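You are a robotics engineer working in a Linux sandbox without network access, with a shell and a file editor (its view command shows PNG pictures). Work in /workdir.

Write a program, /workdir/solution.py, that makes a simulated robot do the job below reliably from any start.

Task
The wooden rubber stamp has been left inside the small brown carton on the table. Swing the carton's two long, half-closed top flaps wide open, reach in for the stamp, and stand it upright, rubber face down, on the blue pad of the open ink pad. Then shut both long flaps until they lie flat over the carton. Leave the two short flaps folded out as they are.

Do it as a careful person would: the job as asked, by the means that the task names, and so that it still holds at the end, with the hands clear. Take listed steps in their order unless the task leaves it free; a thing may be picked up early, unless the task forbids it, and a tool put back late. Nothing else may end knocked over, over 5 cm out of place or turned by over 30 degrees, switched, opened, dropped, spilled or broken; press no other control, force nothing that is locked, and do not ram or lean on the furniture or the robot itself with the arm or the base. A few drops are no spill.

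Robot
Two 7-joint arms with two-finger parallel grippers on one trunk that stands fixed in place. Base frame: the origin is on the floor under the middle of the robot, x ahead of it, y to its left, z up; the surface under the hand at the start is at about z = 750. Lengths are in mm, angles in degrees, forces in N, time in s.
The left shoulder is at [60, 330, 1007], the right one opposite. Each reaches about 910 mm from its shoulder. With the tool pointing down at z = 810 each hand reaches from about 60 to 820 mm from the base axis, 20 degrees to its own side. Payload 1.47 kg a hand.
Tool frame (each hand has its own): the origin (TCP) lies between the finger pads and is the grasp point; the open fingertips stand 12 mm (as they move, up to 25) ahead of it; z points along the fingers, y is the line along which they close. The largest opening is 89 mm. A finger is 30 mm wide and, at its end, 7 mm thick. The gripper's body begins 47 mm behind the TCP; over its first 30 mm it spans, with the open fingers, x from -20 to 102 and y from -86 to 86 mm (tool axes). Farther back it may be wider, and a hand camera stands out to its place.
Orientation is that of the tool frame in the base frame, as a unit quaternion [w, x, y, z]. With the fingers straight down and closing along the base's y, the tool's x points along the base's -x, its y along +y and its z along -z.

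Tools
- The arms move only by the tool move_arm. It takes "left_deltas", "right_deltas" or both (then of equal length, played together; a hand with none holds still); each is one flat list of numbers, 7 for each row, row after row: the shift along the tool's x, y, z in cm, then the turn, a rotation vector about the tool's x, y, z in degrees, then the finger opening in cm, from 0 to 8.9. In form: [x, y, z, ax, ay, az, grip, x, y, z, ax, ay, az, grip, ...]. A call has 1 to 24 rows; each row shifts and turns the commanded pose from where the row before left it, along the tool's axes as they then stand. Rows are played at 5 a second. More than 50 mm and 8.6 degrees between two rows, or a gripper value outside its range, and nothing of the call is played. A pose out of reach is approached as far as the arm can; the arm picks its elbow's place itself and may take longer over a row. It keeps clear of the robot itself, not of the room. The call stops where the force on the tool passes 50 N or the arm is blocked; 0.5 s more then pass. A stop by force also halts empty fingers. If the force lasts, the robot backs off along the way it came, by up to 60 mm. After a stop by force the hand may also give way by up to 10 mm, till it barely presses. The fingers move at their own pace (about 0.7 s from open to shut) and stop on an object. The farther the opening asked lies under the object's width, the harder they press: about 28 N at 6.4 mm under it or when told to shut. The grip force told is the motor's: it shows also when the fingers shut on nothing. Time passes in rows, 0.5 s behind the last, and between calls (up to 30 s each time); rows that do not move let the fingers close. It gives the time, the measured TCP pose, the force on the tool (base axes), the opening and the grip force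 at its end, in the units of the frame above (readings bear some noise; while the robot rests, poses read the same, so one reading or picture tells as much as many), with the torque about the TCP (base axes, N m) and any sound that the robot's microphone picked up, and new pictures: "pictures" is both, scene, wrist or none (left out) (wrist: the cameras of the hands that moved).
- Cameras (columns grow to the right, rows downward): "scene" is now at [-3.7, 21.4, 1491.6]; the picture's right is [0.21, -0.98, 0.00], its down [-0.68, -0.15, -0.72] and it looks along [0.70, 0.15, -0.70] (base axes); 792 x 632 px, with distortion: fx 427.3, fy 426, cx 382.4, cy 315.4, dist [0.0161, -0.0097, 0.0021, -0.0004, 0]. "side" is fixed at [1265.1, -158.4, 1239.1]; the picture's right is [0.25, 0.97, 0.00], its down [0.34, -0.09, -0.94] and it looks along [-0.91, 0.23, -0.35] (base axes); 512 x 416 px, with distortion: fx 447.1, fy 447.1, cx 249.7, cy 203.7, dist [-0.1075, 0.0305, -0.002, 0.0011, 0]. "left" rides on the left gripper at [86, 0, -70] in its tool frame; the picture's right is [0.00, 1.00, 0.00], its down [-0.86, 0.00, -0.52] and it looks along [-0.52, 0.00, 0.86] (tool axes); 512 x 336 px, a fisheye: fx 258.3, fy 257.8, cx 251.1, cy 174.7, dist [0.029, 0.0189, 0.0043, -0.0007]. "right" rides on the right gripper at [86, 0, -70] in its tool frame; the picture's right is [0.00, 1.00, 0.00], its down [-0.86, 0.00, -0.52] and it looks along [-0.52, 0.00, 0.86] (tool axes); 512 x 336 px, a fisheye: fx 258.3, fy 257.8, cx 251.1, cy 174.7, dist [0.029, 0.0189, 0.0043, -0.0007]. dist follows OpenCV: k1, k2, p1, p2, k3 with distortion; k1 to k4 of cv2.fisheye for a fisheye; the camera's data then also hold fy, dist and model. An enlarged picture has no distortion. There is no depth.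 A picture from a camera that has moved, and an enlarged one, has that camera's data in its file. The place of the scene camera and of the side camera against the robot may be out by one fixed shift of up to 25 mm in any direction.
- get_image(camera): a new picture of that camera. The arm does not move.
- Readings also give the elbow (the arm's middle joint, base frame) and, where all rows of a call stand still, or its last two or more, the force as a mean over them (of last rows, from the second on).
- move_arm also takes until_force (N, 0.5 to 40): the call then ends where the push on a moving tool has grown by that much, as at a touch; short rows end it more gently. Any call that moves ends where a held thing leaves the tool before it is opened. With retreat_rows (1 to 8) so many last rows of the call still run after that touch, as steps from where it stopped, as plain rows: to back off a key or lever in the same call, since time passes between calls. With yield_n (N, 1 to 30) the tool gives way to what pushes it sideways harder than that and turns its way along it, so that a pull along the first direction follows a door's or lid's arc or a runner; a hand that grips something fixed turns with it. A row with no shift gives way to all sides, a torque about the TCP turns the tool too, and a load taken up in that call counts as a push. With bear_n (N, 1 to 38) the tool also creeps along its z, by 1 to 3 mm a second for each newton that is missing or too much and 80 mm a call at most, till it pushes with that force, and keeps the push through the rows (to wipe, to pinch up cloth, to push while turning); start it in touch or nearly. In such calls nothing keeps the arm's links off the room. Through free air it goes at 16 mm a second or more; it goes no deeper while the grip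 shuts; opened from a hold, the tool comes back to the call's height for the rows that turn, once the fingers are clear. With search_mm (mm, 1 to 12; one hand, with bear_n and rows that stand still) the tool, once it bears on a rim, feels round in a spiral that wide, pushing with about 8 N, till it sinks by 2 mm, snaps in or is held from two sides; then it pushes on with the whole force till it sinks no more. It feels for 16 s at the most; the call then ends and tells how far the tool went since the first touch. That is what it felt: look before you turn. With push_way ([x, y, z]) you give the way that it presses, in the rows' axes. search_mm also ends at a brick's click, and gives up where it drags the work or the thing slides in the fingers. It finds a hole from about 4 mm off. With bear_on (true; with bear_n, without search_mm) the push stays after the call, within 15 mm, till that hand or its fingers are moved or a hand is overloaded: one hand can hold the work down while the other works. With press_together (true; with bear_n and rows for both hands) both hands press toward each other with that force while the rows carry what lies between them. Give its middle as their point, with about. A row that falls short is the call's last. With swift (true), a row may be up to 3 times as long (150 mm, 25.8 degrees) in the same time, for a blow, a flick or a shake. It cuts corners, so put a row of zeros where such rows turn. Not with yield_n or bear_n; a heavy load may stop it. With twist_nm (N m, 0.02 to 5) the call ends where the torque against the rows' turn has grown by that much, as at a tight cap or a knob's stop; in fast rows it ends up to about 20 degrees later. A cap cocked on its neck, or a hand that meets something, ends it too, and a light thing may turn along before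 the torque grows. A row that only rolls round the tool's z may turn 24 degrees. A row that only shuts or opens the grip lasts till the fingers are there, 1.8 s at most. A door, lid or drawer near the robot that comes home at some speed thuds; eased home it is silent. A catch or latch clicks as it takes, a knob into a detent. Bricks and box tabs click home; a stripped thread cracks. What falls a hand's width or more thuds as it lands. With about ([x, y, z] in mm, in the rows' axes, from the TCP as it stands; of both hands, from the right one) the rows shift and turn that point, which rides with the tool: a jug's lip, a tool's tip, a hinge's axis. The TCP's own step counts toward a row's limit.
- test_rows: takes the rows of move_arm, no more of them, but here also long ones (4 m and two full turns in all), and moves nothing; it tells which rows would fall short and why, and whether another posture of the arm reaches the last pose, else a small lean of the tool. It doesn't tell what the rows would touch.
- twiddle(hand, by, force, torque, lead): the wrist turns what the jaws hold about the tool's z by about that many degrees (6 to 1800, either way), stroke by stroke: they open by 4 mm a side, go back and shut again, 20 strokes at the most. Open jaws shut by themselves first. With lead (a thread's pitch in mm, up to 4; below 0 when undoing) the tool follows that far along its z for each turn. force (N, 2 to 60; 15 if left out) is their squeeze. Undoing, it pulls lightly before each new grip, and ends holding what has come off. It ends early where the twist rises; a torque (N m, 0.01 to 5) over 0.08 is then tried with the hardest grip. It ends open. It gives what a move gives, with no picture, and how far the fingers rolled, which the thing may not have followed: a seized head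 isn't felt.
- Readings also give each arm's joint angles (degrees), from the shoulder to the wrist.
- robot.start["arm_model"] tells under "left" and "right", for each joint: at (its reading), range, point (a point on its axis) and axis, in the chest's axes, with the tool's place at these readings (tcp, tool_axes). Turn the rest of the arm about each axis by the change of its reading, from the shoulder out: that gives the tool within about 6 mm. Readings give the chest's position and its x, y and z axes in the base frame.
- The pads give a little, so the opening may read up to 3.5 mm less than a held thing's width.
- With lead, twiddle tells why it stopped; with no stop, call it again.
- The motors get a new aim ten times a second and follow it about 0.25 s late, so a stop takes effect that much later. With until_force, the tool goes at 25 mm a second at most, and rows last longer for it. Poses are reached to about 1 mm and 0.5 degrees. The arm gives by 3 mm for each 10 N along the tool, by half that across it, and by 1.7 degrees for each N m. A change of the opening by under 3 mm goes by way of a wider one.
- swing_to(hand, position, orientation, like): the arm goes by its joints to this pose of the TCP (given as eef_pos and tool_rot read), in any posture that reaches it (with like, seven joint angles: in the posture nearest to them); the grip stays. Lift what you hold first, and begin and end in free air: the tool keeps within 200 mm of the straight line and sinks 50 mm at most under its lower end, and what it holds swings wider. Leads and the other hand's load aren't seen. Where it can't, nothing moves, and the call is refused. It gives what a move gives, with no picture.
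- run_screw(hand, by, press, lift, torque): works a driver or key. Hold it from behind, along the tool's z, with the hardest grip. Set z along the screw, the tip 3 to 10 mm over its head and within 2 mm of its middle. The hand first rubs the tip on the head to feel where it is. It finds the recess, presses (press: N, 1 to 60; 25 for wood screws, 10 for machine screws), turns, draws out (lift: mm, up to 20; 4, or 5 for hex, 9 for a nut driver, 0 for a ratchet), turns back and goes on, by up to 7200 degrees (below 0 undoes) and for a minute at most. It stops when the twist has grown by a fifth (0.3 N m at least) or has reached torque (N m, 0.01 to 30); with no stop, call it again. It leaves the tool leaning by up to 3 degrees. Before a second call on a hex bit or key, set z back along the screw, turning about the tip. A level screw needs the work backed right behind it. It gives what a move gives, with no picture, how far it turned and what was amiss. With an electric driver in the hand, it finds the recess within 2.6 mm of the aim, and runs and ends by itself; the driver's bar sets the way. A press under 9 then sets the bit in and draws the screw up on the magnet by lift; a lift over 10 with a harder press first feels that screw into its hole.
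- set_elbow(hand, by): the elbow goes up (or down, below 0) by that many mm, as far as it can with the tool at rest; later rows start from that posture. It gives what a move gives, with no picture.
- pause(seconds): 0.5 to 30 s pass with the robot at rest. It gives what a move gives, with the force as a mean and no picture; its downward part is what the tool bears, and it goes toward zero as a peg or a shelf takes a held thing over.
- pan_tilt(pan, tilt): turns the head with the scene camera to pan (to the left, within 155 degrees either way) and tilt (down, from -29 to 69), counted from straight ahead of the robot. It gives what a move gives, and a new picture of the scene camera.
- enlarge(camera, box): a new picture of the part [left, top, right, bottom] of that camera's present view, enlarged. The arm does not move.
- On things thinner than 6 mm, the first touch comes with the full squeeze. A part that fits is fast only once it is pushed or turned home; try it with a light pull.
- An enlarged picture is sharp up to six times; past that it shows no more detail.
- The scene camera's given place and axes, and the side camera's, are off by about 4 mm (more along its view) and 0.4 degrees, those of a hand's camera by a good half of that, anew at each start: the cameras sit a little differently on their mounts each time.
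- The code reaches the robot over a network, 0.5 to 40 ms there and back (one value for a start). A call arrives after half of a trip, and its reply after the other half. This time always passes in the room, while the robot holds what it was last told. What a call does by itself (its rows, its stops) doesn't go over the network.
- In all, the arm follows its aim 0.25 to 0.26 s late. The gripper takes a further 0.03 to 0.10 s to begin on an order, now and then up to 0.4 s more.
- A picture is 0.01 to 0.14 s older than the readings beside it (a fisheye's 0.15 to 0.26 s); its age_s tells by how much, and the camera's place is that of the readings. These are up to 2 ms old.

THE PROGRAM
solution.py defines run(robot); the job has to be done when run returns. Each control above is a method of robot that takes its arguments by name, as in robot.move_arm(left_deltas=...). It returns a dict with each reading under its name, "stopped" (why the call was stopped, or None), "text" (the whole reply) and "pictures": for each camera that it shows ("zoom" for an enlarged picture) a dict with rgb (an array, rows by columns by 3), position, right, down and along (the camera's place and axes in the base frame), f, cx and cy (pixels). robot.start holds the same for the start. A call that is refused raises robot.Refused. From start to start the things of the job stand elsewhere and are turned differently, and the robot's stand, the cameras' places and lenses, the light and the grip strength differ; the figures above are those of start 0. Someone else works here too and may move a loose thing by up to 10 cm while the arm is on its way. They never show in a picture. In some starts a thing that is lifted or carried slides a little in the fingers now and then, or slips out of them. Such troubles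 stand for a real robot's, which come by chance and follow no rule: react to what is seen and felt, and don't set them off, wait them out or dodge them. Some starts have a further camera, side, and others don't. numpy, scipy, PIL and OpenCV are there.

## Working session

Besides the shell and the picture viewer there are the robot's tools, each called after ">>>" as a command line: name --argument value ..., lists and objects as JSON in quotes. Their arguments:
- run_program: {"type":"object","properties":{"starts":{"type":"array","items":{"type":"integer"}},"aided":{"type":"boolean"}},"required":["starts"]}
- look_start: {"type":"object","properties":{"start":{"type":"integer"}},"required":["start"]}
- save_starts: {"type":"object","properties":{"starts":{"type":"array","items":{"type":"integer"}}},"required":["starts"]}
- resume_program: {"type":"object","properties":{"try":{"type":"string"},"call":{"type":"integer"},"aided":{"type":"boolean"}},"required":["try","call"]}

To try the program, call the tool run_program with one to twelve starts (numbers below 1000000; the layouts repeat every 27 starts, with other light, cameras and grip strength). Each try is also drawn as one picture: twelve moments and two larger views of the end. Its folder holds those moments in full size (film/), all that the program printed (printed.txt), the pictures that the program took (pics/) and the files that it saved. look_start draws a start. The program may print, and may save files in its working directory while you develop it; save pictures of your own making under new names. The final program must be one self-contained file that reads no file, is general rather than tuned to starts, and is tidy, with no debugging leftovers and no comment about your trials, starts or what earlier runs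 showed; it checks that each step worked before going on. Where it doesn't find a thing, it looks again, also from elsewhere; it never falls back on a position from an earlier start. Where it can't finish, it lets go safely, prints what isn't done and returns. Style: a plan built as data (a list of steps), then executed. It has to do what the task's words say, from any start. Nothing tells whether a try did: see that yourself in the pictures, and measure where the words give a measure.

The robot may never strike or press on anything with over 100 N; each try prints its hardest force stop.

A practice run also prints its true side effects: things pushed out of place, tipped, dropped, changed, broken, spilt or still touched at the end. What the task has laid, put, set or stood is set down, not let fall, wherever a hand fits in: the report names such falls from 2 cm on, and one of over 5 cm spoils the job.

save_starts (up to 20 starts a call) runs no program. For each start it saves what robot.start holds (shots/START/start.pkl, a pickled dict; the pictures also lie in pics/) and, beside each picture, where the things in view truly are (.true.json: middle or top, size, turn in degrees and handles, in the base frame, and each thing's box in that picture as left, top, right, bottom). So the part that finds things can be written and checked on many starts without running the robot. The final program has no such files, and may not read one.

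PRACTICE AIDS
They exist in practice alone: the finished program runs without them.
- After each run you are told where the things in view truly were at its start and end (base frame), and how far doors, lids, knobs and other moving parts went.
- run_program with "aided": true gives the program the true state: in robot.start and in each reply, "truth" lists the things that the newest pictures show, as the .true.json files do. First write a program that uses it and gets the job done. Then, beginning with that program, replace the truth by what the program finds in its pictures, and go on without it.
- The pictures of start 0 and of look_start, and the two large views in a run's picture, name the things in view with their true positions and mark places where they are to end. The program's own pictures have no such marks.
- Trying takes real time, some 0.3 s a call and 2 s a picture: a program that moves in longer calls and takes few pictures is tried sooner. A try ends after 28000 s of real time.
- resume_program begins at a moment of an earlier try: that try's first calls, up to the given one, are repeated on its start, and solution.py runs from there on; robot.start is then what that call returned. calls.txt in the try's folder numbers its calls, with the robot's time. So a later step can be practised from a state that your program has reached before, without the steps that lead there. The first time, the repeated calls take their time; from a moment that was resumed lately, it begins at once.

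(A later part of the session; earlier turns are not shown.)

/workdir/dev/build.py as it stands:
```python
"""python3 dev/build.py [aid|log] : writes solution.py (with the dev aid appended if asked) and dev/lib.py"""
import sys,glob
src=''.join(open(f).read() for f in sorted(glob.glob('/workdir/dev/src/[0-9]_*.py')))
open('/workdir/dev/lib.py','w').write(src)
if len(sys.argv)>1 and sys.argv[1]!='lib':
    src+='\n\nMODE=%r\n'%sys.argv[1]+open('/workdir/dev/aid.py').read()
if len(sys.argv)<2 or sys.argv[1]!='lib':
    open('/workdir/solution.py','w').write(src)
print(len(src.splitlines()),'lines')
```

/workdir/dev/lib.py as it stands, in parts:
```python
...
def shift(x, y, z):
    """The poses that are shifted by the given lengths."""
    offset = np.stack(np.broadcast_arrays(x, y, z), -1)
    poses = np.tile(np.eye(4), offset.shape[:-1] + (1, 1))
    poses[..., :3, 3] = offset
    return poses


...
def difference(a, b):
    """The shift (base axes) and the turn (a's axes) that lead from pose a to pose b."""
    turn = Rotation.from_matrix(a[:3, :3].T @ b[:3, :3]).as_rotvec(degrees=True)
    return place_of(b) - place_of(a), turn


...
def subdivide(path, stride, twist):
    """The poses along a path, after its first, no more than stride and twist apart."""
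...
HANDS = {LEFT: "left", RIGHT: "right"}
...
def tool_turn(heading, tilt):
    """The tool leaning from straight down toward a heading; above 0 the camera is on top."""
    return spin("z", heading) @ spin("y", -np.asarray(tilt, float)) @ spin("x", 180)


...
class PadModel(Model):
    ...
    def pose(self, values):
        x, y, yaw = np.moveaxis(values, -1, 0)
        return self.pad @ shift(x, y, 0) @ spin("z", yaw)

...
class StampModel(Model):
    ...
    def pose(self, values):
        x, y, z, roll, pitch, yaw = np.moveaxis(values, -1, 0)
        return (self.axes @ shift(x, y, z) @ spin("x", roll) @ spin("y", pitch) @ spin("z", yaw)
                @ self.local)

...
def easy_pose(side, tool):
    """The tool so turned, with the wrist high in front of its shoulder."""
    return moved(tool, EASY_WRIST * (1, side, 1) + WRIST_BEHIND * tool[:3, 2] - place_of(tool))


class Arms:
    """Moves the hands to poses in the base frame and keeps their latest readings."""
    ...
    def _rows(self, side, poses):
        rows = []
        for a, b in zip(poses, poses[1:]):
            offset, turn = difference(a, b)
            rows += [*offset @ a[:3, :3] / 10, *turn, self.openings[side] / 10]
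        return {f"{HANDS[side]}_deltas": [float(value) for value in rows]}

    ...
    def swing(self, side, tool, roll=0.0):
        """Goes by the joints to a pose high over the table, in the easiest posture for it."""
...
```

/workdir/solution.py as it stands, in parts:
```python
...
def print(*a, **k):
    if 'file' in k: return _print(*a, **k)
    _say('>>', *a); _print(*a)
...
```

>>> run_program --starts '[700009,700035,52011,90014,123456,345678,9020,15555,420420,999999]'

```text
start 700009: the program ran to its end; ended at 227 s after 147 calls; force stops 0; side effects: none; picture: runs/014_start700009/film.png
truly, at the start (base frame, mm): small carton front flap middle [650.0, -149.0, 911.0], turned to 42.0 degrees (shut 0.0, open 170.0); small carton back flap middle [650.0, -31.0, 911.0], turned to 42.0 degrees (shut 0.0, open 170.0); rubber stamp middle [650.0, -90.0, 790.0], turned -90.0 degrees; ink pad top [602.0, 154.0, 764.0], turned 73.0 degrees; small carton left flap middle [485.0, -90.0, 880.0], turned to 170.0 degrees (shut 0.0, open 170.0); wire nippers middle [420.0, 235.0, 754.0], turned -94.0 degrees; blue nipper grip middle [454.0, 230.0, 754.0], turned to 22.0 degrees (shut 22.0, open 0.0); notebook middle [453.0, 457.0, 903.0], turned -87.0 degrees; top blue notebook cover middle [456.0, 463.0, 912.0], turned to -0.0 degrees (shut 0.0, open 178.0); notebook middle [456.0, 461.0, 909.0], turned -86.0 degrees; notebook middle [448.0, 455.0, 896.0], turned -86.0 degrees; notebook middle [451.0, 450.0, 890.0], turned -86.0 degrees; ink pad middle [567.0, 165.0, 758.0], turned 73.0 degrees; notebook middle [451.0, 448.0, 883.0], turned -85.0 degrees; notebook middle [452.0, 445.0, 877.0], turned -85.0 degrees; notebook middle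 [453.0, 444.0, 870.0], turned -86.0 degrees
truly, at the end (base frame, mm): small carton front flap middle [649.0, -134.0, 882.0], turned to -0.0 degrees (shut 0.0, open 170.0); small carton back flap middle [650.0, -42.0, 882.0], turned to -0.0 degrees (shut 0.0, open 170.0); rubber stamp middle [598.0, 157.0, 800.0], turned -122.0 degrees; ink pad top [602.0, 154.0, 764.0], turned 73.0 degrees; small carton left flap middle [485.0, -88.0, 880.0], turned to 170.0 degrees (shut 0.0, open 170.0); ink pad middle [567.0, 165.0, 758.0], turned 73.0 degrees; blue nipper grip middle [454.0, 230.0, 754.0], turned to 22.0 degrees (shut 22.0, open 0.0); wire nippers middle [420.0, 235.0, 754.0], turned -94.0 degrees; notebook middle [456.0, 461.0, 909.0], turned -86.0 degrees; notebook middle [453.0, 457.0, 903.0], turned -87.0 degrees; top blue notebook cover middle [456.0, 463.0, 912.0], turned to -0.0 degrees (shut 0.0, open 178.0); notebook middle [451.0, 450.0, 890.0], turned -86.0 degrees; small carton middle [650.0, -88.0, 815.0], turned 0.0 degrees; notebook middle [452.0, 445.0, 877.0], turned -85.0 degrees; notebook middle [451.0, 448.0, 883.0], turned -85.0 degrees; notebook middle [448.0, 455.0, 896.0], turned -86.0 degrees
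truly, parts that move: small carton front flap turns from 0 (shut) to 170 (open) degrees: 42 at the start, -0 to 165.6 on the way, -0 at the end; small carton back flap turns from 0 (shut) to 170 (open) degrees: 42 at the start, -0 to 167.3 on the way, -0 at the end; small carton left flap turns from 0 (shut) to 170 (open) degrees: 170 at the start, 170 to 170 on the way, 170 at the end; blue nipper grip turns from 22 (shut) to 0 (open) degrees: 22 at the start, 22 to 22 on the way, 22 at the end; top blue notebook cover turns from 0 (shut) to 178 (open) degrees: -0 at the start, -0 to -0 on the way, -0 at the end; small carton right flap turns from 0 (shut) to 170 (open) degrees: 170 at the start, 170 to 170 on the way, 170 at the end; red nipper grip turns from 22 (shut) to 0 (open) degrees: 22 at the start, 22 to 22 on the way, 22 at the end; top pink notebook cover turns from 0 (shut) to 178 (open) degrees: -0 at the start, -0 to -0 on the way, -0 at the end
Done.

start 700035: the program ran to its end; ended at 252 s after 163 calls; force stops 0; side effects: none; picture: runs/014_start700035/film.png
truly, at the start (base frame, mm): small carton front flap middle [650.0, -149.0, 911.0], turned to 42.0 degrees (shut 0.0, open 170.0); small carton back flap middle [650.0, -31.0, 911.0], turned to 42.0 degrees (shut 0.0, open 170.0); rubber stamp middle [650.0, -90.0, 790.0], turned -90.0 degrees; ink pad top [682.0, 198.0, 764.0], turned 1.0 degrees; small carton left flap middle [485.0, -90.0, 880.0], turned to 170.0 degrees (shut 0.0, open 170.0); wire nippers middle [420.0, 235.0, 754.0], turned -94.0 degrees; blue nipper grip middle [453.0, 230.0, 754.0], turned to 22.0 degrees (shut 22.0, open 0.0); wire offcut middle [384.0, 282.0, 754.0], turned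 -30.0 degrees; wire offcut middle [388.0, 295.0, 754.0], turned -80.0 degrees; wire offcut middle [380.0, 310.0, 754.0], turned 30.0 degrees; wire offcut middle [390.0, 322.0, 754.0], turned -70.0 degrees; notebook middle [451.0, 450.0, 890.0], turned -86.0 degrees; notebook middle [453.0, 457.0, 903.0], turned -87.0 degrees; notebook middle [448.0, 455.0, 896.0], turned -86.0 degrees; notebook middle [456.0, 461.0, 909.0], turned -86.0 degrees; top blue notebook cover middle [456.0, 463.0, 912.0], turned to -0.0 degrees (shut 0.0, open 178.0)
truly, at the end (base frame, mm): small carton front flap middle [651.0, -137.0, 882.0], turned to -0.0 degrees (shut 0.0, open 170.0); small carton back flap middle [651.0, -45.0, 882.0], turned to -0.0 degrees (shut 0.0, open 170.0); rubber stamp middle [687.0, 195.0, 800.0], turned -179.0 degrees; ink pad top [682.0, 198.0, 764.0], turned 1.0 degrees; small carton left flap middle [486.0, -91.0, 880.0], turned to 170.0 degrees (shut 0.0, open 170.0); ink pad middle [681.0, 234.0, 758.0], turned 1.0 degrees; small carton middle [651.0, -91.0, 815.0], turned 0.0 degrees; blue nipper grip middle [453.0, 230.0, 754.0], turned to 22.0 degrees (shut 22.0, open 0.0); notebook middle [456.0, 461.0, 909.0], turned -86.0 degrees; top blue notebook cover middle [456.0, 463.0, 912.0], turned to -0.0 degrees (shut 0.0, open 178.0); notebook middle [453.0, 457.0, 903.0], turned -87.0 degrees; notebook middle [451.0, 450.0, 890.0], turned -86.0 degrees; notebook middle [452.0, 445.0, 877.0], turned -85.0 degrees; notebook middle [451.0, 448.0, 883.0], turned -85.0 degrees; notebook middle [448.0, 455.0, 896.0], turned -86.0 degrees; notebook middle [453.0, 444.0, 870.0], turned -86.0 degrees
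truly, parts that move: small carton front flap turns from 0 (shut) to 170 (open) degrees: 42 at the start, -0 to 164.2 on the way, -0 at the end; small carton back flap turns from 0 (shut) to 170 (open) degrees: 42 at the start, -0 to 165.6 on the way, -0 at the end; small carton left flap turns from 0 (shut) to 170 (open) degrees: 170 at the start, 170 to 170 on the way, 170 at the end; blue nipper grip turns from 22 (shut) to 0 (open) degrees: 22 at the start, 22 to 22 on the way, 22 at the end; top blue notebook cover turns from 0 (shut) to 178 (open) degrees: -0 at the start, -0 to -0 on the way, -0 at the end; small carton right flap turns from 0 (shut) to 170 (open) degrees: 170 at the start, 170 to 170 on the way, 170 at the end; red nipper grip turns from 22 (shut) to 0 (open) degrees: 22 at the start, 22 to 22 on the way, 22 at the end; top pink notebook cover turns from 0 (shut) to 178 (open) degrees: -0 at the start, -0 to -0 on the way, -0 at the end
take the hands clear: the hand fell short of its aim
Done.

start 52011: the program ran to its end; ended at 289 s after 173 calls; force stops 0; side effects: none; picture: runs/014_start52011/film.png
truly, at the start (base frame, mm): small carton front flap middle [600.0, -99.0, 911.0], turned to 42.0 degrees (shut 0.0, open 170.0); small carton back flap middle [600.0, 19.0, 911.0], turned to 42.0 degrees (shut 0.0, open 170.0); rubber stamp middle [600.0, -40.0, 790.0], turned -90.0 degrees; ink pad top [742.0, 135.0, 764.0], turned 62.0 degrees; small carton left flap middle [435.0, -40.0, 880.0], turned to 170.0 degrees (shut 0.0, open 170.0); wire nippers middle [370.0, 285.0, 754.0], turned -94.0 degrees; blue nipper grip middle [404.0, 280.0, 754.0], turned to 22.0 degrees (shut 22.0, open 0.0);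 top blue notebook cover middle [406.0, 513.0, 912.0], turned to -0.0 degrees (shut 0.0, open 178.0); notebook middle [406.0, 511.0, 909.0], turned -86.0 degrees; notebook middle [403.0, 507.0, 903.0], turned -87.0 degrees; notebook middle [398.0, 505.0, 896.0], turned -86.0 degrees; notebook middle [401.0, 500.0, 890.0], turned -86.0 degrees
truly, at the end (base frame, mm): small carton front flap middle [600.0, -87.0, 882.0], turned to -0.0 degrees (shut 0.0, open 170.0); small carton back flap middle [600.0, 5.0, 882.0], turned to -0.0 degrees (shut 0.0, open 170.0); rubber stamp middle [739.0, 135.0, 800.0], turned -119.0 degrees; ink pad top [742.0, 135.0, 764.0], turned 62.0 degrees; small carton right flap middle [764.0, -40.0, 880.0], turned to 170.0 degrees (shut 0.0, open 170.0); small carton left flap middle [435.0, -41.0, 880.0], turned to 170.0 degrees (shut 0.0, open 170.0); ink pad middle [710.0, 152.0, 758.0], turned 62.0 degrees; small carton middle [600.0, -41.0, 815.0], turned 0.0 degrees; wire nippers middle [657.0, -305.0, 754.0], turned 180.0 degrees; red nipper grip middle [654.0, -339.0, 754.0], turned to 22.0 degrees (shut 22.0, open 0.0); duster middle [768.0, 403.0, 754.0]; top pink notebook cover middle [675.0, -439.0, 783.0], turned to -0.0 degrees (shut 0.0, open 178.0); notebook middle [665.0, -441.0, 780.0], turned -90.0 degrees; notebook middle [666.0, -443.0, 773.0], turned -89.0 degrees; scrap tub middle [1040.0, 100.0, 779.0], turned -90.0 degrees; notebook middle [666.0, -442.0, 766.0], turned -90.0 degrees
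truly, parts that move: small carton front flap turns from 0 (shut) to 170 (open) degrees: 42 at the start, -0 to 165.4 on the way, -0 at the end; small carton back flap turns from 0 (shut) to 170 (open) degrees: 42 at the start, -0 to 167.2 on the way, -0 at the end; small carton left flap turns from 0 (shut) to 170 (open) degrees: 170 at the start, 170 to 170 on the way, 170 at the end; blue nipper grip turns from 22 (shut) to 0 (open) degrees: 22 at the start, 22 to 22 on the way, 22 at the end; top blue notebook cover turns from 0 (shut) to 178 (open) degrees: -0 at the start, -0 to -0 on the way, -0 at the end; small carton right flap turns from 0 (shut) to 170 (open) degrees: 170 at the start, 170 to 170 on the way, 170 at the end; red nipper grip turns from 22 (shut) to 0 (open) degrees: 22 at the start, 22 to 22 on the way, 22 at the end; top pink notebook cover turns from 0 (shut) to 178 (open) degrees: -0 at the start, -0 to -0 on the way, -0 at the end
Done.

start 90014: the program ran to its end; ended at 248 s after 159 calls; force stops 0; side effects: none; picture: runs/014_start90014/film.png
truly, at the start (base frame, mm): small carton front flap middle [650.0, -149.0, 911.0], turned to 42.0 degrees (shut 0.0, open 170.0); small carton back flap middle [650.0, -31.0, 911.0], turned to 42.0 degrees (shut 0.0, open 170.0); rubber stamp middle [650.0, -90.0, 790.0], turned -90.0 degrees; ink pad top [606.0, 274.0, 764.0], turned 164.0 degrees; small carton left flap middle [485.0, -90.0, 880.0], turned to 170.0 degrees (shut 0.0, open 170.0); wire nippers middle [420.0, 235.0, 754.0], turned -94.0 degrees; blue nipper grip middle [454.0, 230.0, 754.0], turned to 22.0 degrees (shut 22.0, open 0.0); small carton middle [650.0, -90.0, 815.0], turned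 0.0 degrees; notebook middle [453.0, 457.0, 903.0], turned -87.0 degrees; top blue notebook cover middle [456.0, 463.0, 912.0], turned to -0.0 degrees (shut 0.0, open 178.0); notebook middle [456.0, 461.0, 909.0], turned -86.0 degrees; notebook middle [451.0, 450.0, 890.0], turned -86.0 degrees; notebook middle [448.0, 455.0, 896.0], turned -86.0 degrees; notebook middle [451.0, 448.0, 883.0], turned -85.0 degrees; notebook middle [452.0, 445.0, 877.0], turned -85.0 degrees; notebook middle [453.0, 444.0, 870.0], turned -86.0 degrees
truly, at the end (base frame, mm): small carton front flap middle [650.0, -134.0, 882.0], turned to -0.0 degrees (shut 0.0, open 170.0); small carton back flap middle [650.0, -42.0, 882.0], turned to -0.0 degrees (shut 0.0, open 170.0); rubber stamp middle [608.0, 272.0, 800.0], turned -15.0 degrees; ink pad top [606.0, 274.0, 764.0], turned 164.0 degrees; top blue notebook cover middle [456.0, 463.0, 912.0], turned to -0.0 degrees (shut 0.0, open 178.0); notebook middle [456.0, 461.0, 909.0], turned -86.0 degrees; notebook middle [453.0, 457.0, 903.0], turned -87.0 degrees; notebook middle [451.0, 450.0, 890.0], turned -86.0 degrees; notebook middle [448.0, 455.0, 896.0], turned -86.0 degrees; notebook middle [451.0, 448.0, 883.0], turned -85.0 degrees; notebook middle [452.0, 445.0, 877.0], turned -85.0 degrees; notebook middle [453.0, 444.0, 870.0], turned -86.0 degrees; small carton left flap middle [485.0, -88.0, 880.0], turned to 170.0 degrees (shut 0.0, open 170.0); notebook middle [451.0, 440.0, 864.0], turned -86.0 degrees; notebook middle [453.0, 439.0, 857.0], turned -85.0 degrees; notebook middle [450.0, 434.0, 851.0], turned -85.0 degrees
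truly, parts that move: small carton front flap turns from 0 (shut) to 170 (open) degrees: 42 at the start, -0 to 165.1 on the way, -0 at the end; small carton back flap turns from 0 (shut) to 170 (open) degrees: 42 at the start, -0 to 163.6 on the way, -0 at the end; small carton left flap turns from 0 (shut) to 170 (open) degrees: 170 at the start, 170 to 170 on the way, 170 at the end; blue nipper grip turns from 22 (shut) to 0 (open) degrees: 22 at the start, 22 to 22 on the way, 22 at the end; top blue notebook cover turns from 0 (shut) to 178 (open) degrees: -0 at the start, -0 to -0 on the way, -0 at the end; small carton right flap turns from 0 (shut) to 170 (open) degrees: 170 at the start, 170 to 170 on the way, 170 at the end; red nipper grip turns from 22 (shut) to 0 (open) degrees: 22 at the start, 22 to 22 on the way, 22 at the end; top pink notebook cover turns from 0 (shut) to 178 (open) degrees: -0 at the start, -0 to -0 on the way, -0 at the end
swing both long flaps wide open: the hand fell short of its aim
swing both long flaps wide open: the hand fell short of its aim
Done.

start 123456: the program ran to its end; ended at 231 s after 147 calls; force stops 0; side effects: none; picture: runs/014_start123456/film.png
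truly, at the start (base frame, mm): small carton front flap middle [650.0, -99.0, 911.0], turned to 42.0 degrees (shut 0.0, open 170.0); small carton back flap middle [650.0, 19.0, 911.0], turned to 42.0 degrees (shut 0.0, open 170.0); rubber stamp middle [650.0, -40.0, 790.0], turned -90.0 degrees; ink pad top [581.0, 238.0, 764.0], turned -161.0 degrees; small carton left flap middle [485.0, -40.0, 880.0], turned to 170.0 degrees (shut 0.0, open 170.0); wire nippers middle [420.0, 285.0, 754.0], turned -94.0 degrees; blue nipper grip middle [454.0, 280.0, 754.0], turned to 22.0 degrees (shut 22.0, open 0.0); wire offcut middle [388.0, 345.0, 754.0], turned -80.0 degrees; notebook middle [453.0, 507.0, 903.0], turned -87.0 degrees; notebook middle [451.0, 500.0, 890.0], turned -86.0 degrees; notebook middle [448.0, 505.0, 896.0], turned -86.0 degrees; notebook middle [456.0, 511.0, 909.0], turned -86.0 degrees; top blue notebook cover middle [456.0, 513.0, 912.0], turned to -0.0 degrees (shut 0.0, open 178.0); notebook middle [451.0, 498.0, 883.0], turned -85.0 degrees; ink pad middle [593.0, 204.0, 758.0], turned -161.0 degrees; notebook middle [452.0, 495.0, 877.0], turned -85.0 degrees
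truly, at the end (base frame, mm): small carton front flap middle [650.0, -86.0, 882.0], turned to -0.0 degrees (shut 0.0, open 170.0); small carton back flap middle [650.0, 6.0, 882.0], turned to -0.0 degrees (shut 0.0, open 170.0); rubber stamp middle [580.0, 240.0, 800.0], turned -160.0 degrees; ink pad top [581.0, 238.0, 764.0], turned -161.0 degrees; small carton left flap middle [485.0, -40.0, 880.0], turned to 170.0 degrees (shut 0.0, open 170.0); ink pad middle [593.0, 204.0, 758.0], turned -161.0 degrees; blue nipper grip middle [454.0, 280.0, 754.0], turned to 22.0 degrees (shut 22.0, open 0.0); notebook middle [456.0, 511.0, 909.0], turned -86.0 degrees; top blue notebook cover middle [456.0, 513.0, 912.0], turned to -0.0 degrees (shut 0.0, open 178.0); notebook middle [453.0, 507.0, 903.0], turned -87.0 degrees; notebook middle [451.0, 500.0, 890.0], turned -86.0 degrees; notebook middle [448.0, 505.0, 896.0], turned -86.0 degrees; notebook middle [451.0, 498.0, 883.0], turned -85.0 degrees; notebook middle [452.0, 495.0, 877.0], turned -85.0 degrees; wire nippers middle [420.0, 285.0, 754.0], turned -94.0 degrees; notebook middle [453.0, 494.0, 870.0], turned -86.0 degrees
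truly, parts that move: small carton front flap turns from 0 (shut) to 170 (open) degrees: 42 at the start, -0 to 165.7 on the way, -0 at the end; small carton back flap turns from 0 (shut) to 170 (open) degrees: 42 at the start, -0 to 166.2 on the way, -0 at the end; small carton left flap turns from 0 (shut) to 170 (open) degrees: 170 at the start, 170 to 170 on the way, 170 at the end; blue nipper grip turns from 22 (shut) to 0 (open) degrees: 22 at the start, 22 to 22 on the way, 22 at the end; top blue notebook cover turns from 0 (shut) to 178 (open) degrees: -0 at the start, -0 to -0 on the way, -0 at the end; small carton right flap turns from 0 (shut) to 170 (open) degrees: 170 at the start, 170 to 170 on the way, 170 at the end; red nipper grip turns from 22 (shut) to 0 (open) degrees: 22 at the start, 22 to 22 on the way, 22 at the end; top pink notebook cover turns from 0 (shut) to 178 (open) degrees: -0 at the start, -0 to -0 on the way, -0 at the end
Done.

start 345678: the program ran to its end; ended at 231 s after 147 calls; force stops 0; side effects: none; picture: runs/014_start345678/film.png
truly, at the start (base frame, mm): small carton front flap middle [600.0, -199.0, 911.0], turned to 42.0 degrees (shut 0.0, open 170.0); small carton back flap middle [600.0, -81.0, 911.0], turned to 42.0 degrees (shut 0.0, open 170.0); rubber stamp middle [600.0, -140.0, 790.0], turned -90.0 degrees; ink pad top [484.0, 165.0, 764.0], turned -99.0 degrees; small carton left flap middle [435.0, -140.0, 880.0], turned to 170.0 degrees (shut 0.0, open 170.0); small carton middle [600.0, -140.0, 815.0], turned 0.0 degrees; top blue notebook cover middle [406.0, 413.0, 912.0], turned to -0.0 degrees (shut 0.0, open 178.0); notebook middle [406.0, 411.0, 909.0],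 turned -86.0 degrees; notebook middle [403.0, 407.0, 903.0], turned -87.0 degrees; small carton right flap middle [765.0, -140.0, 880.0], turned to 170.0 degrees (shut 0.0, open 170.0); notebook middle [398.0, 405.0, 896.0], turned -86.0 degrees; notebook middle [401.0, 400.0, 890.0], turned -86.0 degrees; wire nippers middle [370.0, 185.0, 754.0], turned -94.0 degrees; blue nipper grip middle [404.0, 180.0, 754.0], turned to 22.0 degrees (shut 22.0, open 0.0); notebook middle [401.0, 398.0, 883.0], turned -85.0 degrees; notebook middle [402.0, 395.0, 877.0], turned -85.0 degrees
truly, at the end (base frame, mm): small carton front flap middle [600.0, -184.0, 882.0], turned to -0.0 degrees (shut 0.0, open 170.0); small carton back flap middle [600.0, -92.0, 882.0], turned to -0.0 degrees (shut 0.0, open 170.0); rubber stamp middle [479.0, 163.0, 800.0], turned -102.0 degrees; ink pad top [484.0, 165.0, 764.0], turned -99.0 degrees; small carton left flap middle [435.0, -138.0, 880.0], turned to 170.0 degrees (shut 0.0, open 170.0); notebook middle [406.0, 411.0, 909.0], turned -86.0 degrees; top blue notebook cover middle [406.0, 413.0, 912.0], turned to -0.0 degrees (shut 0.0, open 178.0); notebook middle [403.0, 407.0, 903.0], turned -87.0 degrees; notebook middle [401.0, 400.0, 890.0], turned -86.0 degrees; notebook middle [398.0, 405.0, 896.0], turned -86.0 degrees; notebook middle [401.0, 398.0, 883.0], turned -85.0 degrees; notebook middle [402.0, 395.0, 877.0], turned -85.0 degrees; notebook middle [403.0, 394.0, 870.0], turned -86.0 degrees; blue nipper grip middle [404.0, 180.0, 754.0], turned to 22.0 degrees (shut 22.0, open 0.0); notebook middle [401.0, 390.0, 864.0], turned -86.0 degrees; ink pad middle [519.0, 159.0, 758.0], turned -99.0 degrees
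truly, parts that move: small carton front flap turns from 0 (shut) to 170 (open) degrees: 42 at the start, -0 to 165.1 on the way, -0 at the end; small carton back flap turns from 0 (shut) to 170 (open) degrees: 42 at the start, -0 to 167 on the way, -0 at the end; small carton left flap turns from 0 (shut) to 170 (open) degrees: 170 at the start, 170 to 170 on the way, 170 at the end; top blue notebook cover turns from 0 (shut) to 178 (open) degrees: -0 at the start, -0 to -0 on the way, -0 at the end; small carton right flap turns from 0 (shut) to 170 (open) degrees: 170 at the start, 170 to 170 on the way, 170 at the end; blue nipper grip turns from 22 (shut) to 0 (open) degrees: 22 at the start, 22 to 22 on the way, 22 at the end; red nipper grip turns from 22 (shut) to 0 (open) degrees: 22 at the start, 22 to 22 on the way, 22 at the end; top pink notebook cover turns from 0 (shut) to 178 (open) degrees: -0 at the start, -0 to -0 on the way, -0 at the end
Done.

start 9020: the program ran to its end; ended at 225 s after 145 calls; force stops 0; side effects: none; picture: runs/014_start9020/film.png
truly, at the start (base frame, mm): small carton front flap middle [600.0, -149.0, 911.0], turned to 42.0 degrees (shut 0.0, open 170.0); small carton back flap middle [600.0, -31.0, 911.0], turned to 42.0 degrees (shut 0.0, open 170.0); rubber stamp middle [600.0, -90.0, 790.0], turned -90.0 degrees; ink pad top [511.0, 247.0, 764.0], turned -117.0 degrees; small carton left flap middle [435.0, -90.0, 880.0], turned to 170.0 degrees (shut 0.0, open 170.0); wire nippers middle [370.0, 235.0, 754.0], turned -94.0 degrees; blue nipper grip middle [404.0, 230.0, 754.0], turned to 22.0 degrees (shut 22.0, open 0.0); top blue notebook cover middle [406.0, 463.0, 912.0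], turned to -0.0 degrees (shut 0.0, open 178.0); notebook middle [406.0, 461.0, 909.0], turned -86.0 degrees; notebook middle [403.0, 457.0, 903.0], turned -87.0 degrees; notebook middle [398.0, 455.0, 896.0], turned -86.0 degrees; notebook middle [401.0, 450.0, 890.0], turned -86.0 degrees; notebook middle [401.0, 448.0, 883.0], turned -85.0 degrees; notebook middle [402.0, 445.0, 877.0], turned -85.0 degrees; notebook middle [403.0, 444.0, 870.0], turned -86.0 degrees; small carton middle [600.0, -90.0, 815.0], turned 0.0 degrees
truly, at the end (base frame, mm): small carton front flap middle [599.0, -134.0, 882.0], turned to -0.0 degrees (shut 0.0, open 170.0); small carton back flap middle [599.0, -42.0, 882.0], turned to -0.0 degrees (shut 0.0, open 170.0); rubber stamp middle [503.0, 248.0, 800.0], turned -129.0 degrees; ink pad top [510.0, 247.0, 764.0], turned -117.0 degrees; top blue notebook cover middle [406.0, 463.0, 912.0], turned to -0.0 degrees (shut 0.0, open 178.0); notebook middle [406.0, 461.0, 909.0], turned -86.0 degrees; notebook middle [403.0, 457.0, 903.0], turned -87.0 degrees; notebook middle [401.0, 450.0, 890.0], turned -86.0 degrees; notebook middle [398.0, 455.0, 896.0], turned -86.0 degrees; notebook middle [401.0, 448.0, 883.0], turned -85.0 degrees; notebook middle [402.0, 445.0, 877.0], turned -85.0 degrees; notebook middle [403.0, 444.0, 870.0], turned -86.0 degrees; notebook middle [401.0, 440.0, 864.0], turned -86.0 degrees; notebook middle [403.0, 439.0, 857.0], turned -85.0 degrees; notebook middle [400.0, 434.0, 851.0], turned -85.0 degrees; notebook middle [401.0, 434.0, 844.0], turned -86.0 degrees
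truly, parts that move: small carton front flap turns from 0 (shut) to 170 (open) degrees: 42 at the start, -0 to 165.9 on the way, -0 at the end; small carton back flap turns from 0 (shut) to 170 (open) degrees: 42 at the start, -0 to 166.9 on the way, -0 at the end; small carton left flap turns from 0 (shut) to 170 (open) degrees: 170 at the start, 170 to 170 on the way, 170 at the end; blue nipper grip turns from 22 (shut) to 0 (open) degrees: 22 at the start, 22 to 22 on the way, 22 at the end; top blue notebook cover turns from 0 (shut) to 178 (open) degrees: -0 at the start, -0 to -0 on the way, -0 at the end; small carton right flap turns from 0 (shut) to 170 (open) degrees: 170 at the start, 170 to 170 on the way, 170 at the end; red nipper grip turns from 22 (shut) to 0 (open) degrees: 22 at the start, 22 to 22 on the way, 22 at the end; top pink notebook cover turns from 0 (shut) to 178 (open) degrees: -0 at the start, -0 to -0 on the way, -0 at the end
Done.

start 15555: the program ran to its end; ended at 308 s after 187 calls; force stops 0; side effects: none; picture: runs/014_start15555/film.png
truly, at the start (base frame, mm): small carton front flap middle [650.0, -99.0, 911.0], turned to 42.0 degrees (shut 0.0, open 170.0); small carton back flap middle [650.0, 19.0, 911.0], turned to 42.0 degrees (shut 0.0, open 170.0); rubber stamp middle [650.0, -40.0, 790.0], turned -90.0 degrees; ink pad top [736.0, 177.0, 764.0], turned 116.0 degrees; small carton left flap middle [485.0, -40.0, 880.0], turned to 170.0 degrees (shut 0.0, open 170.0); wire nippers middle [420.0, 285.0, 754.0], turned -94.0 degrees; blue nipper grip middle [454.0, 280.0, 754.0], turned to 22.0 degrees (shut 22.0, open 0.0); small carton middle [650.0, -40.0, 815.0], turned 0.0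 degrees
truly, at the end (base frame, mm): small carton front flap middle [650.0, -86.0, 882.0], turned to -0.0 degrees (shut 0.0, open 170.0); small carton back flap middle [650.0, 6.0, 882.0], turned to -0.0 degrees (shut 0.0, open 170.0); rubber stamp middle [730.0, 176.0, 800.0], turned -63.0 degrees; ink pad top [736.0, 176.0, 764.0], turned 116.0 degrees; small carton left flap middle [485.0, -40.0, 880.0], turned to 170.0 degrees (shut 0.0, open 170.0); ink pad middle [704.0, 161.0, 758.0], turned 116.0 degrees; small carton right flap middle [815.0, -39.0, 880.0], turned to 170.0 degrees (shut 0.0, open 170.0); small carton middle [650.0, -40.0, 815.0], turned 0.0 degrees; wire nippers middle [707.0, -305.0, 754.0], turned 180.0 degrees; duster middle [818.0, 403.0, 754.0]; blue nipper grip middle [454.0, 280.0, 754.0], turned to 22.0 degrees (shut 22.0, open 0.0); red nipper grip middle [704.0, -339.0, 754.0], turned to 22.0 degrees (shut 22.0, open 0.0); wire nippers middle [420.0, 285.0, 754.0], turned -94.0 degrees; notebook middle [456.0, 511.0, 909.0], turned -86.0 degrees; top blue notebook cover middle [456.0, 513.0, 912.0], turned to -0.0 degrees (shut 0.0, open 178.0); notebook middle [453.0, 507.0, 903.0], turned -87.0 degrees
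truly, parts that move: small carton front flap turns from 0 (shut) to 170 (open) degrees: 42 at the start, -0 to 165.9 on the way, -0 at the end; small carton back flap turns from 0 (shut) to 170 (open) degrees: 42 at the start, -0 to 165.2 on the way, -0 at the end; small carton left flap turns from 0 (shut) to 170 (open) degrees: 170 at the start, 170 to 170 on the way, 170 at the end; blue nipper grip turns from 22 (shut) to 0 (open) degrees: 22 at the start, 22 to 22 on the way, 22 at the end; top blue notebook cover turns from 0 (shut) to 178 (open) degrees: -0 at the start, -0 to -0 on the way, -0 at the end; small carton right flap turns from 0 (shut) to 170 (open) degrees: 170 at the start, 170 to 170 on the way, 170 at the end; red nipper grip turns from 22 (shut) to 0 (open) degrees: 22 at the start, 22 to 22 on the way, 22 at the end; top pink notebook cover turns from 0 (shut) to 178 (open) degrees: -0 at the start, -0 to -0 on the way, -0 at the end
stand the stamp on the ink pad: the stamp has slipped out
stand the stamp on the ink pad: stopped in row 1 (left hand): the held thing left the tool; the commanded pose is now the measured one
Done.

start 420420: the program ran to its end; ended at 231 s after 146 calls; force stops 0; side effects: none; picture: runs/014_start420420/film.png
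truly, at the start (base frame, mm): small carton front flap middle [650.0, -99.0, 911.0], turned to 42.0 degrees (shut 0.0, open 170.0); small carton back flap middle [650.0, 19.0, 911.0], turned to 42.0 degrees (shut 0.0, open 170.0); rubber stamp middle [650.0, -40.0, 790.0], turned -90.0 degrees; ink pad top [736.0, 177.0, 764.0], turned 116.0 degrees; small carton left flap middle [485.0, -40.0, 880.0], turned to 170.0 degrees (shut 0.0, open 170.0); wire nippers middle [420.0, 285.0, 754.0], turned -94.0 degrees; blue nipper grip middle [453.0, 280.0, 754.0], turned to 22.0 degrees (shut 22.0, open 0.0); top blue notebook cover middle [456.0, 513.0, 912.0], turned to -0.0 degrees (shut 0.0, open 178.0); notebook middle [453.0, 507.0, 903.0], turned -87.0 degrees; notebook middle [456.0, 511.0, 909.0], turned -86.0 degrees; notebook middle [448.0, 505.0, 896.0], turned -86.0 degrees; notebook middle [451.0, 500.0, 890.0], turned -86.0 degrees; notebook middle [451.0, 498.0, 883.0], turned -85.0 degrees; notebook middle [452.0, 495.0, 877.0], turned -85.0 degrees; notebook middle [453.0, 494.0, 870.0], turned -86.0 degrees; notebook middle [450.0, 490.0, 864.0], turned -86.0 degrees
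truly, at the end (base frame, mm): small carton front flap middle [650.0, -86.0, 882.0], turned to -0.0 degrees (shut 0.0, open 170.0); small carton back flap middle [650.0, 6.0, 882.0], turned to -0.0 degrees (shut 0.0, open 170.0); rubber stamp middle [746.0, 176.0, 800.0], turned -63.0 degrees; ink pad top [736.0, 177.0, 764.0], turned 116.0 degrees; small carton left flap middle [485.0, -39.0, 880.0], turned to 170.0 degrees (shut 0.0, open 170.0); small carton right flap middle [815.0, -40.0, 880.0], turned to 170.0 degrees (shut 0.0, open 170.0); ink pad middle [704.0, 161.0, 758.0], turned 116.0 degrees; small carton middle [650.0, -40.0, 815.0], turned 0.0 degrees; wire nippers middle [707.0, -305.0, 754.0], turned 180.0 degrees; duster middle [818.0, 403.0, 754.0]; red nipper grip middle [704.0, -339.0, 754.0], turned to 22.0 degrees (shut 22.0, open 0.0); blue nipper grip middle [453.0, 280.0, 754.0], turned to 22.0 degrees (shut 22.0, open 0.0); wire nippers middle [420.0, 285.0, 754.0], turned -94.0 degrees; top pink notebook cover middle [725.0, -439.0, 783.0], turned to -0.0 degrees (shut 0.0, open 178.0); notebook middle [715.0, -441.0, 780.0], turned -90.0 degrees; notebook middle [716.0, -442.0, 773.0], turned -89.0 degrees
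truly, parts that move: small carton front flap turns from 0 (shut) to 170 (open) degrees: 42 at the start, -0 to 165.9 on the way, -0 at the end; small carton back flap turns from 0 (shut) to 170 (open) degrees: 42 at the start, -0 to 165.9 on the way, -0 at the end; small carton left flap turns from 0 (shut) to 170 (open) degrees: 170 at the start, 170 to 170 on the way, 170 at the end; blue nipper grip turns from 22 (shut) to 0 (open) degrees: 22 at the start, 22 to 22 on the way, 22 at the end; top blue notebook cover turns from 0 (shut) to 178 (open) degrees: -0 at the start, -0 to -0 on the way, -0 at the end; small carton right flap turns from 0 (shut) to 170 (open) degrees: 170 at the start, 170 to 170 on the way, 170 at the end; red nipper grip turns from 22 (shut) to 0 (open) degrees: 22 at the start, 22 to 22 on the way, 22 at the end; top pink notebook cover turns from 0 (shut) to 178 (open) degrees: -0 at the start, -0 to -0 on the way, -0 at the end
Done.

start 999999: the program ran to its end; ended at 233 s after 148 calls; force stops 0; side effects: none; picture: runs/014_start999999/film.png
truly, at the start (base frame, mm): small carton front flap middle [650.0, -149.0, 911.0], turned to 42.0 degrees (shut 0.0, open 170.0); small carton back flap middle [650.0, -31.0, 911.0], turned to 42.0 degrees (shut 0.0, open 170.0); rubber stamp middle [650.0, -90.0, 790.0], turned -90.0 degrees; ink pad top [663.0, 356.0, 764.0], turned 11.0 degrees; small carton left flap middle [485.0, -90.0, 880.0], turned to 170.0 degrees (shut 0.0, open 170.0); wire nippers middle [420.0, 235.0, 754.0], turned -94.0 degrees; blue nipper grip middle [454.0, 230.0, 754.0], turned to 22.0 degrees (shut 22.0, open 0.0); notebook middle [453.0, 457.0, 903.0], turned -87.0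 degrees; top blue notebook cover middle [456.0, 463.0, 912.0], turned to -0.0 degrees (shut 0.0, open 178.0); notebook middle [456.0, 461.0, 909.0], turned -86.0 degrees; notebook middle [448.0, 455.0, 896.0], turned -86.0 degrees; notebook middle [451.0, 450.0, 890.0], turned -86.0 degrees; notebook middle [451.0, 448.0, 883.0], turned -85.0 degrees; notebook middle [452.0, 445.0, 877.0], turned -85.0 degrees; notebook middle [453.0, 444.0, 870.0], turned -86.0 degrees; notebook middle [451.0, 440.0, 864.0], turned -86.0 degrees
truly, at the end (base frame, mm): small carton front flap middle [650.0, -136.0, 882.0], turned to -0.0 degrees (shut 0.0, open 170.0); small carton back flap middle [650.0, -44.0, 882.0], turned to -0.0 degrees (shut 0.0, open 170.0); rubber stamp middle [662.0, 363.0, 800.0], turned -177.0 degrees; ink pad top [663.0, 357.0, 764.0], turned 11.0 degrees; top blue notebook cover middle [456.0, 463.0, 912.0], turned to -0.0 degrees (shut 0.0, open 178.0); notebook middle [456.0, 461.0, 909.0], turned -86.0 degrees; notebook middle [453.0, 457.0, 903.0], turned -87.0 degrees; notebook middle [448.0, 455.0, 896.0], turned -86.0 degrees; notebook middle [451.0, 450.0, 890.0], turned -86.0 degrees; notebook middle [724.0, 573.0, 948.0], turned -93.0 degrees; top purple notebook cover middle [724.0, 575.0, 951.0], turned to -0.0 degrees (shut 0.0, open 178.0); notebook middle [451.0, 448.0, 883.0], turned -85.0 degrees; notebook middle [452.0, 445.0, 877.0], turned -85.0 degrees; notebook middle [725.0, 574.0, 935.0], turned -91.0 degrees; notebook middle [453.0, 444.0, 870.0], turned -86.0 degrees; notebook middle [724.0, 583.0, 942.0], turned 87.0 degrees
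truly, parts that move: small carton front flap turns from 0 (shut) to 170 (open) degrees: 42 at the start, -0 to 166.3 on the way, -0 at the end; small carton back flap turns from 0 (shut) to 170 (open) degrees: 42 at the start, -0 to 165.5 on the way, -0 at the end; small carton left flap turns from 0 (shut) to 170 (open) degrees: 170 at the start, 170 to 170 on the way, 170 at the end; blue nipper grip turns from 22 (shut) to 0 (open) degrees: 22 at the start, 22 to 22 on the way, 22 at the end; top blue notebook cover turns from 0 (shut) to 178 (open) degrees: -0 at the start, -0 to -0 on the way, -0 at the end; small carton right flap turns from 0 (shut) to 170 (open) degrees: 170 at the start, 170 to 170 on the way, 170 at the end; red nipper grip turns from 22 (shut) to 0 (open) degrees: 22 at the start, 22 to 22 on the way, 22 at the end; top pink notebook cover turns from 0 (shut) to 178 (open) degrees: -0 at the start, -0 to -0 on the way, -0 at the end
Done.
```

```bash
cd /workdir && python3 dev/build.py >/dev/null; sed -n '/== stand/,/== shut/p' runs/014_start15555/log.txt | sed -E 's/J \[[^]]*\] e[0-9]+//; s/move_ //' | cut -c1-190; echo; grep -B4 -A1 ">>.*short" runs/014_start{700035,90014}/log.txt | cut -c15-160
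```

```text
== stand the stamp on the ink pad
  56 82s r [ 553 -290 1097] h2 t32 w88.7 F0.8  
  58 85s l [622 -19 968] h-30 t31 w89.0 F0.8  
  find_stamp 7 err [653 -38 754] h91 t180 2.4s
  61 91s l [654 -36 967] h-88 t15 w89.0 F0.6  
  62 93s l [654 -36 967] h-88 t15 w52.1 F1.1  
  find_stamp 8 err [653 -41 754] h-90 t180 1.4s
  64 99s l [654 -36 862] h-88 t15 w52.1 F0.8  
  find_stamp 9 err [652 -40 754] h90 t180 1.6s
  66 103s l [654 -39 817] h-88 t15 w52.1 F1.1  
  67 105s l [653 -39 818] h-88 t15 w31.1 F2.2  
  68 107s l [653 -36 967] h-88 t15 w0.0 F0.6   heard: thud
>> stand the stamp on the ink pad: the stamp has slipped out
  70 108s l [653 -36 967] h-88 t15 w0.0 F1.6  stopped in row 1 (left hand): the held thing left the tool; the commanded pose is now the 
>> stand the stamp on the ink pad: stopped in row 1 (left hand): the held thing left the tool; the commanded pose is now the measured one
  72 110s l [635  -4 956] h-60 t31 w0.0 F1.0  
  73 112s l [635  -4 956] h-60 t31 w88.5 F0.9  
  find_stamp 10 err [632 -48 754] h55 t180 1.4s
  76 119s l [631 -46 966] h-54 t15 w88.5 F0.7  
  77 120s l [631 -46 966] h-54 t15 w51.6 F1.2  
  find_stamp 11 err [632 -48 754] h56 t180 1.2s
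  79 127s l [632 -46 861] h-54 t15 w51.6 F0.4  
  find_stamp 12 err [632 -48 754] h-122 t180 1.2s
  81 130s l [631 -46 816] h-54 t15 w51.6 F0.5  
  82 132s l [631 -46 816] h-54 t15 w30.8 F0.3  
  83 134s l [631 -47 966] h-54 t15 w30.5 F0.5  
  fit_held_stamp 13 err [630 -49 902] h-124 t177 1.4s
  86 144s l [581 271 964] h39 t13 w30.5 F0.4  
  87 149s l [581 270 859] h39 t13 w30.5 F0.9  
  fit_held_stamp 14 err [579 269 794] h-29 t178 1.0s
  89 151s l [581 270 835] h39 t14 w30.5 F0.9  
  90 154s l [580 270 812] h40 t14 w30.5 F0.9  stopped in row 10 (left hand): the force on the tool changed by as much as was asked; the 
  91 155s l [580 270 812] h40 t14 w55.9 F1.1  
  92 158s l [582 271 964] h39 t13 w55.9 F0.4  
  94 160s l [544 271 966] h0 t30 w55.9 F1.1  
  95 161s l [544 271 966] h0 t31 w88.6 F0.8  
  find_stamp 15 err [580 273 750] h149 t180 1.3s
  fit_pad 16 err None 0.3s
  98 165s l [700 177 949] h0 t30 w88.6 F0.9  
  fit_pad 17 err [738 179 764] h116 t180 0.3s
  101 169s l [578 274 961] h-30 t29 w88.6 F1.5  
  102 170s l [578 274 961] h-30 t29 w52.1 F0.3  
  find_stamp 18 err [581 272 750] h150 t180 0.8s
  104 176s l [578 274 857] h-30 t29 w52.1 F0.5  
  find_stamp 19 err [581 271 750] h150 t180 0.8s
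  106 179s l [579 272 812] h-30 t29 w52.1 F0.7  
  107 181s l [579 272 812] h-30 t29 w30.3 F1.1  
  108 183s l [579 275 962] h-30 t29 w30.3 F0.6  
  fit_held_stamp 20 err [581 274 899] h148 t179 1.3s
  111 186s l [737 182 977] h-64 t29 w30.3 F0.7  
  112 192s l [737 181 872] h-64 t29 w31.0 F1.2  
  fit_held_stamp 21 err [737 179 810] h114 t178 1.6s
  fit_pad 22 err [738 178 764] h114 t180 0.4s
  114 195s l [738 180 846] h-63 t28 w31.0 F0.8  
  115 198s l [737 180 827] h-63 t28 w31.0 F0.9  stopped in row 9 (left hand): the force on the tool changed by as much as was asked; the c
  116 199s l [737 180 827] h-63 t28 w56.0 F0.8  
  117 202s l [737 180 977] h-63 t29 w56.0 F1.0  
  119 204s l [706 197 980] h-30 t31 w56.0 F0.7  
  120 205s l [706 197 980] h-30 t31 w88.9 F0.6  
  find_stamp 23 err [733 178 764] h-62 t180 1.5s
  fit_pad 24 err [740 178 764] h116 t180 0.3s
== shut both long flaps

700035/log.txt-  fit_pad 25 err [682 196 764] h0 t180 0.4s
700035/log.txt-== let go of the stamp
700035/log.txt-== take the hands clear
700035/log.txt-  163 252s move_ l [ 645  192 1049] h0 t31 w88.8 F0.5 J [-15   4  31 112 -16  36  26] e1298 
700035/log.txt:>> take the hands clear: the hand fell short of its aim
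700035/log.txt->> Done.

90014/log.txt-  12 19s move_ l [ 567  272 1010] h0 t31 w88.7 F0.7 J [  6 -12   1 136  -8  26  13] e1302 
90014/log.txt-  fit_pad 1 err [607 273 764] h-16 t180 0.4s
90014/log.txt-== swing both long flaps wide open
90014/log.txt-  16 22s move_ l [ 550   70 1102] h-2 t32 w88.7 F0.9 J [ 13  -8  16 116  -7  40  37] e1303 
90014/log.txt:>> swing both long flaps wide open: the hand fell short of its aim
90014/log.txt-  fit_carton 2 err [650.5 -89.1   0.1  39.   43. ] 1.6s

90014/log.txt-  fit_carton 4 err [651.4 -90.1  -0.1  39.  163. ] 1.5s
90014/log.txt-  37 54s move_ l [ 555   66 1095] h-2 t32 w0.1 F0.5 J [ 13  -7  16 116  -7  39  37] e1304 
90014/log.txt-  39 56s move_ r [ 554 -361 1095] h2 t32 w88.9 F1.4 J [  6 -19 -12 127  14  42 -12] e1298 
90014/log.txt-  41 58s move_ l [615 -95 991] h0 t25 w0.1 F0.9 J [ 28  33  19  76 -33  57  57] e1225 
90014/log.txt:>> swing both long flaps wide open: the hand fell short of its aim
90014/log.txt-  43 61s move_ l [ 554   70 1098] h-2 t32 w0.1 F0.8 J [ 11  -8  18 116  -7  39  36] e1303 
```

```bash
cd /workdir && cp solution.py /tmp/clean.py && cat dev/lib.py > solution.py && cat >> solution.py <<'E'


def run(robot):
    np.set_printoptions(precision=1, suppress=True)
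    f = open('log.txt', 'w')
    arms = Arms(robot)
    for side in HANDS:
        arms.swing(side, easy_pose(side, tool_turn(0, 31)))
    def go(path, n=2):
        poses = subdivide([arms.aims[1], *path, path[-1]], 40, 8)
        r = arms.readings = robot.move_arm(**arms._rows(1, [arms.aims[1], *poses]), pictures='none')
        arms.aims[1] = path[-1]
        print('err', *difference(path[-1], arms.pose(1)), r['clock'], r['stopped'], r['text'][:160].replace('\n', ' | '), file=f)
        for k in range(n):
            r = arms.readings = robot.move_arm(**arms._rows(1, [path[-1]] * 3), pictures='none')
            print('    then', *difference(path[-1], arms.pose(1)), r['clock'], r['stopped'], r['text'][:60].replace('\n', ' | '), file=f)
    T = lambda x, y, z, h=0, t=31: shift(x, y, z) @ tool_turn(h, t)
    go([T(567, 272, 1010)], 1)
    go([T(567, 272, 1095), T(554, 66, 1095)])
    go([T(645, 192, 1035)], 1)
    go([T(645, 192, 1070)])
    go([T(1100, 192, 1070)])
    go([T(900, 192, 1070)])
    go([T(700, 192, 1070)])
    print(list(arms.readings), file=f)
E
echo ok
```

```text
ok
```

>>> run_program --starts '[90014]' --aided true

```text
start 90014: the program ran to its end; ended at 31 s after 21 calls; force stops 0; side effects: none; picture: runs/015_start90014/film.png
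truly, at the start (base frame, mm): small carton front flap middle [650.0, -149.0, 911.0], turned to 42.0 degrees (shut 0.0, open 170.0); small carton back flap middle [650.0, -31.0, 911.0], turned to 42.0 degrees (shut 0.0, open 170.0); rubber stamp middle [650.0, -90.0, 790.0], turned -90.0 degrees; ink pad top [606.0, 274.0, 764.0], turned 164.0 degrees; small carton left flap middle [485.0, -90.0, 880.0], turned to 170.0 degrees (shut 0.0, open 170.0); wire nippers middle [420.0, 235.0, 754.0], turned -94.0 degrees; blue nipper grip middle [454.0, 230.0, 754.0], turned to 22.0 degrees (shut 22.0, open 0.0); small carton middle [650.0, -90.0, 815.0], turned 0.0 degrees; notebook middle [453.0, 457.0, 903.0], turned -87.0 degrees; top blue notebook cover middle [456.0, 463.0, 912.0], turned to -0.0 degrees (shut 0.0, open 178.0); notebook middle [456.0, 461.0, 909.0], turned -86.0 degrees; notebook middle [451.0, 450.0, 890.0], turned -86.0 degrees; notebook middle [448.0, 455.0, 896.0], turned -86.0 degrees; notebook middle [451.0, 448.0, 883.0], turned -85.0 degrees; notebook middle [452.0, 445.0, 877.0], turned -85.0 degrees; notebook middle [453.0, 444.0, 870.0], turned -86.0 degrees
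truly, at the end (base frame, mm): small carton front flap middle [650.0, -149.0, 911.0], turned to 42.0 degrees (shut 0.0, open 170.0); small carton back flap middle [650.0, -31.0, 911.0], turned to 42.0 degrees (shut 0.0, open 170.0); rubber stamp middle [650.0, -90.0, 790.0], turned -90.0 degrees; ink pad top [606.0, 274.0, 764.0], turned 164.0 degrees; small carton left flap middle [485.0, -90.0, 880.0], turned to 170.0 degrees (shut 0.0, open 170.0); notebook middle [456.0, 461.0, 909.0], turned -86.0 degrees; top blue notebook cover middle [456.0, 463.0, 912.0], turned to -0.0 degrees (shut 0.0, open 178.0); notebook middle [453.0, 457.0, 903.0], turned -87.0 degrees; notebook middle [451.0, 450.0, 890.0], turned -86.0 degrees; notebook middle [448.0, 455.0, 896.0], turned -86.0 degrees; notebook middle [451.0, 448.0, 883.0], turned -85.0 degrees; blue nipper grip middle [454.0, 230.0, 754.0], turned to 22.0 degrees (shut 22.0, open 0.0); wire nippers middle [420.0, 235.0, 754.0], turned -94.0 degrees; notebook middle [452.0, 445.0, 877.0], turned -85.0 degrees; notebook middle [453.0, 444.0, 870.0], turned -86.0 degrees; notebook middle [451.0, 440.0, 864.0], turned -86.0 degrees
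truly, parts that move: small carton front flap turns from 0 (shut) to 170 (open) degrees: 42 at the start, 42 to 42 on the way, 42 at the end; small carton back flap turns from 0 (shut) to 170 (open) degrees: 42 at the start, 42 to 42 on the way, 42 at the end; small carton left flap turns from 0 (shut) to 170 (open) degrees: 170 at the start, 170 to 170 on the way, 170 at the end; blue nipper grip turns from 22 (shut) to 0 (open) degrees: 22 at the start, 22 to 22 on the way, 22 at the end; top blue notebook cover turns from 0 (shut) to 178 (open) degrees: -0 at the start, -0 to -0 on the way, -0 at the end; small carton right flap turns from 0 (shut) to 170 (open) degrees: 170 at the start, 170 to 170 on the way, 170 at the end; red nipper grip turns from 22 (shut) to 0 (open) degrees: 22 at the start, 22 to 22 on the way, 22 at the end; top pink notebook cover turns from 0 (shut) to 178 (open) degrees: -0 at the start, -0 to -0 on the way, -0 at the end
```

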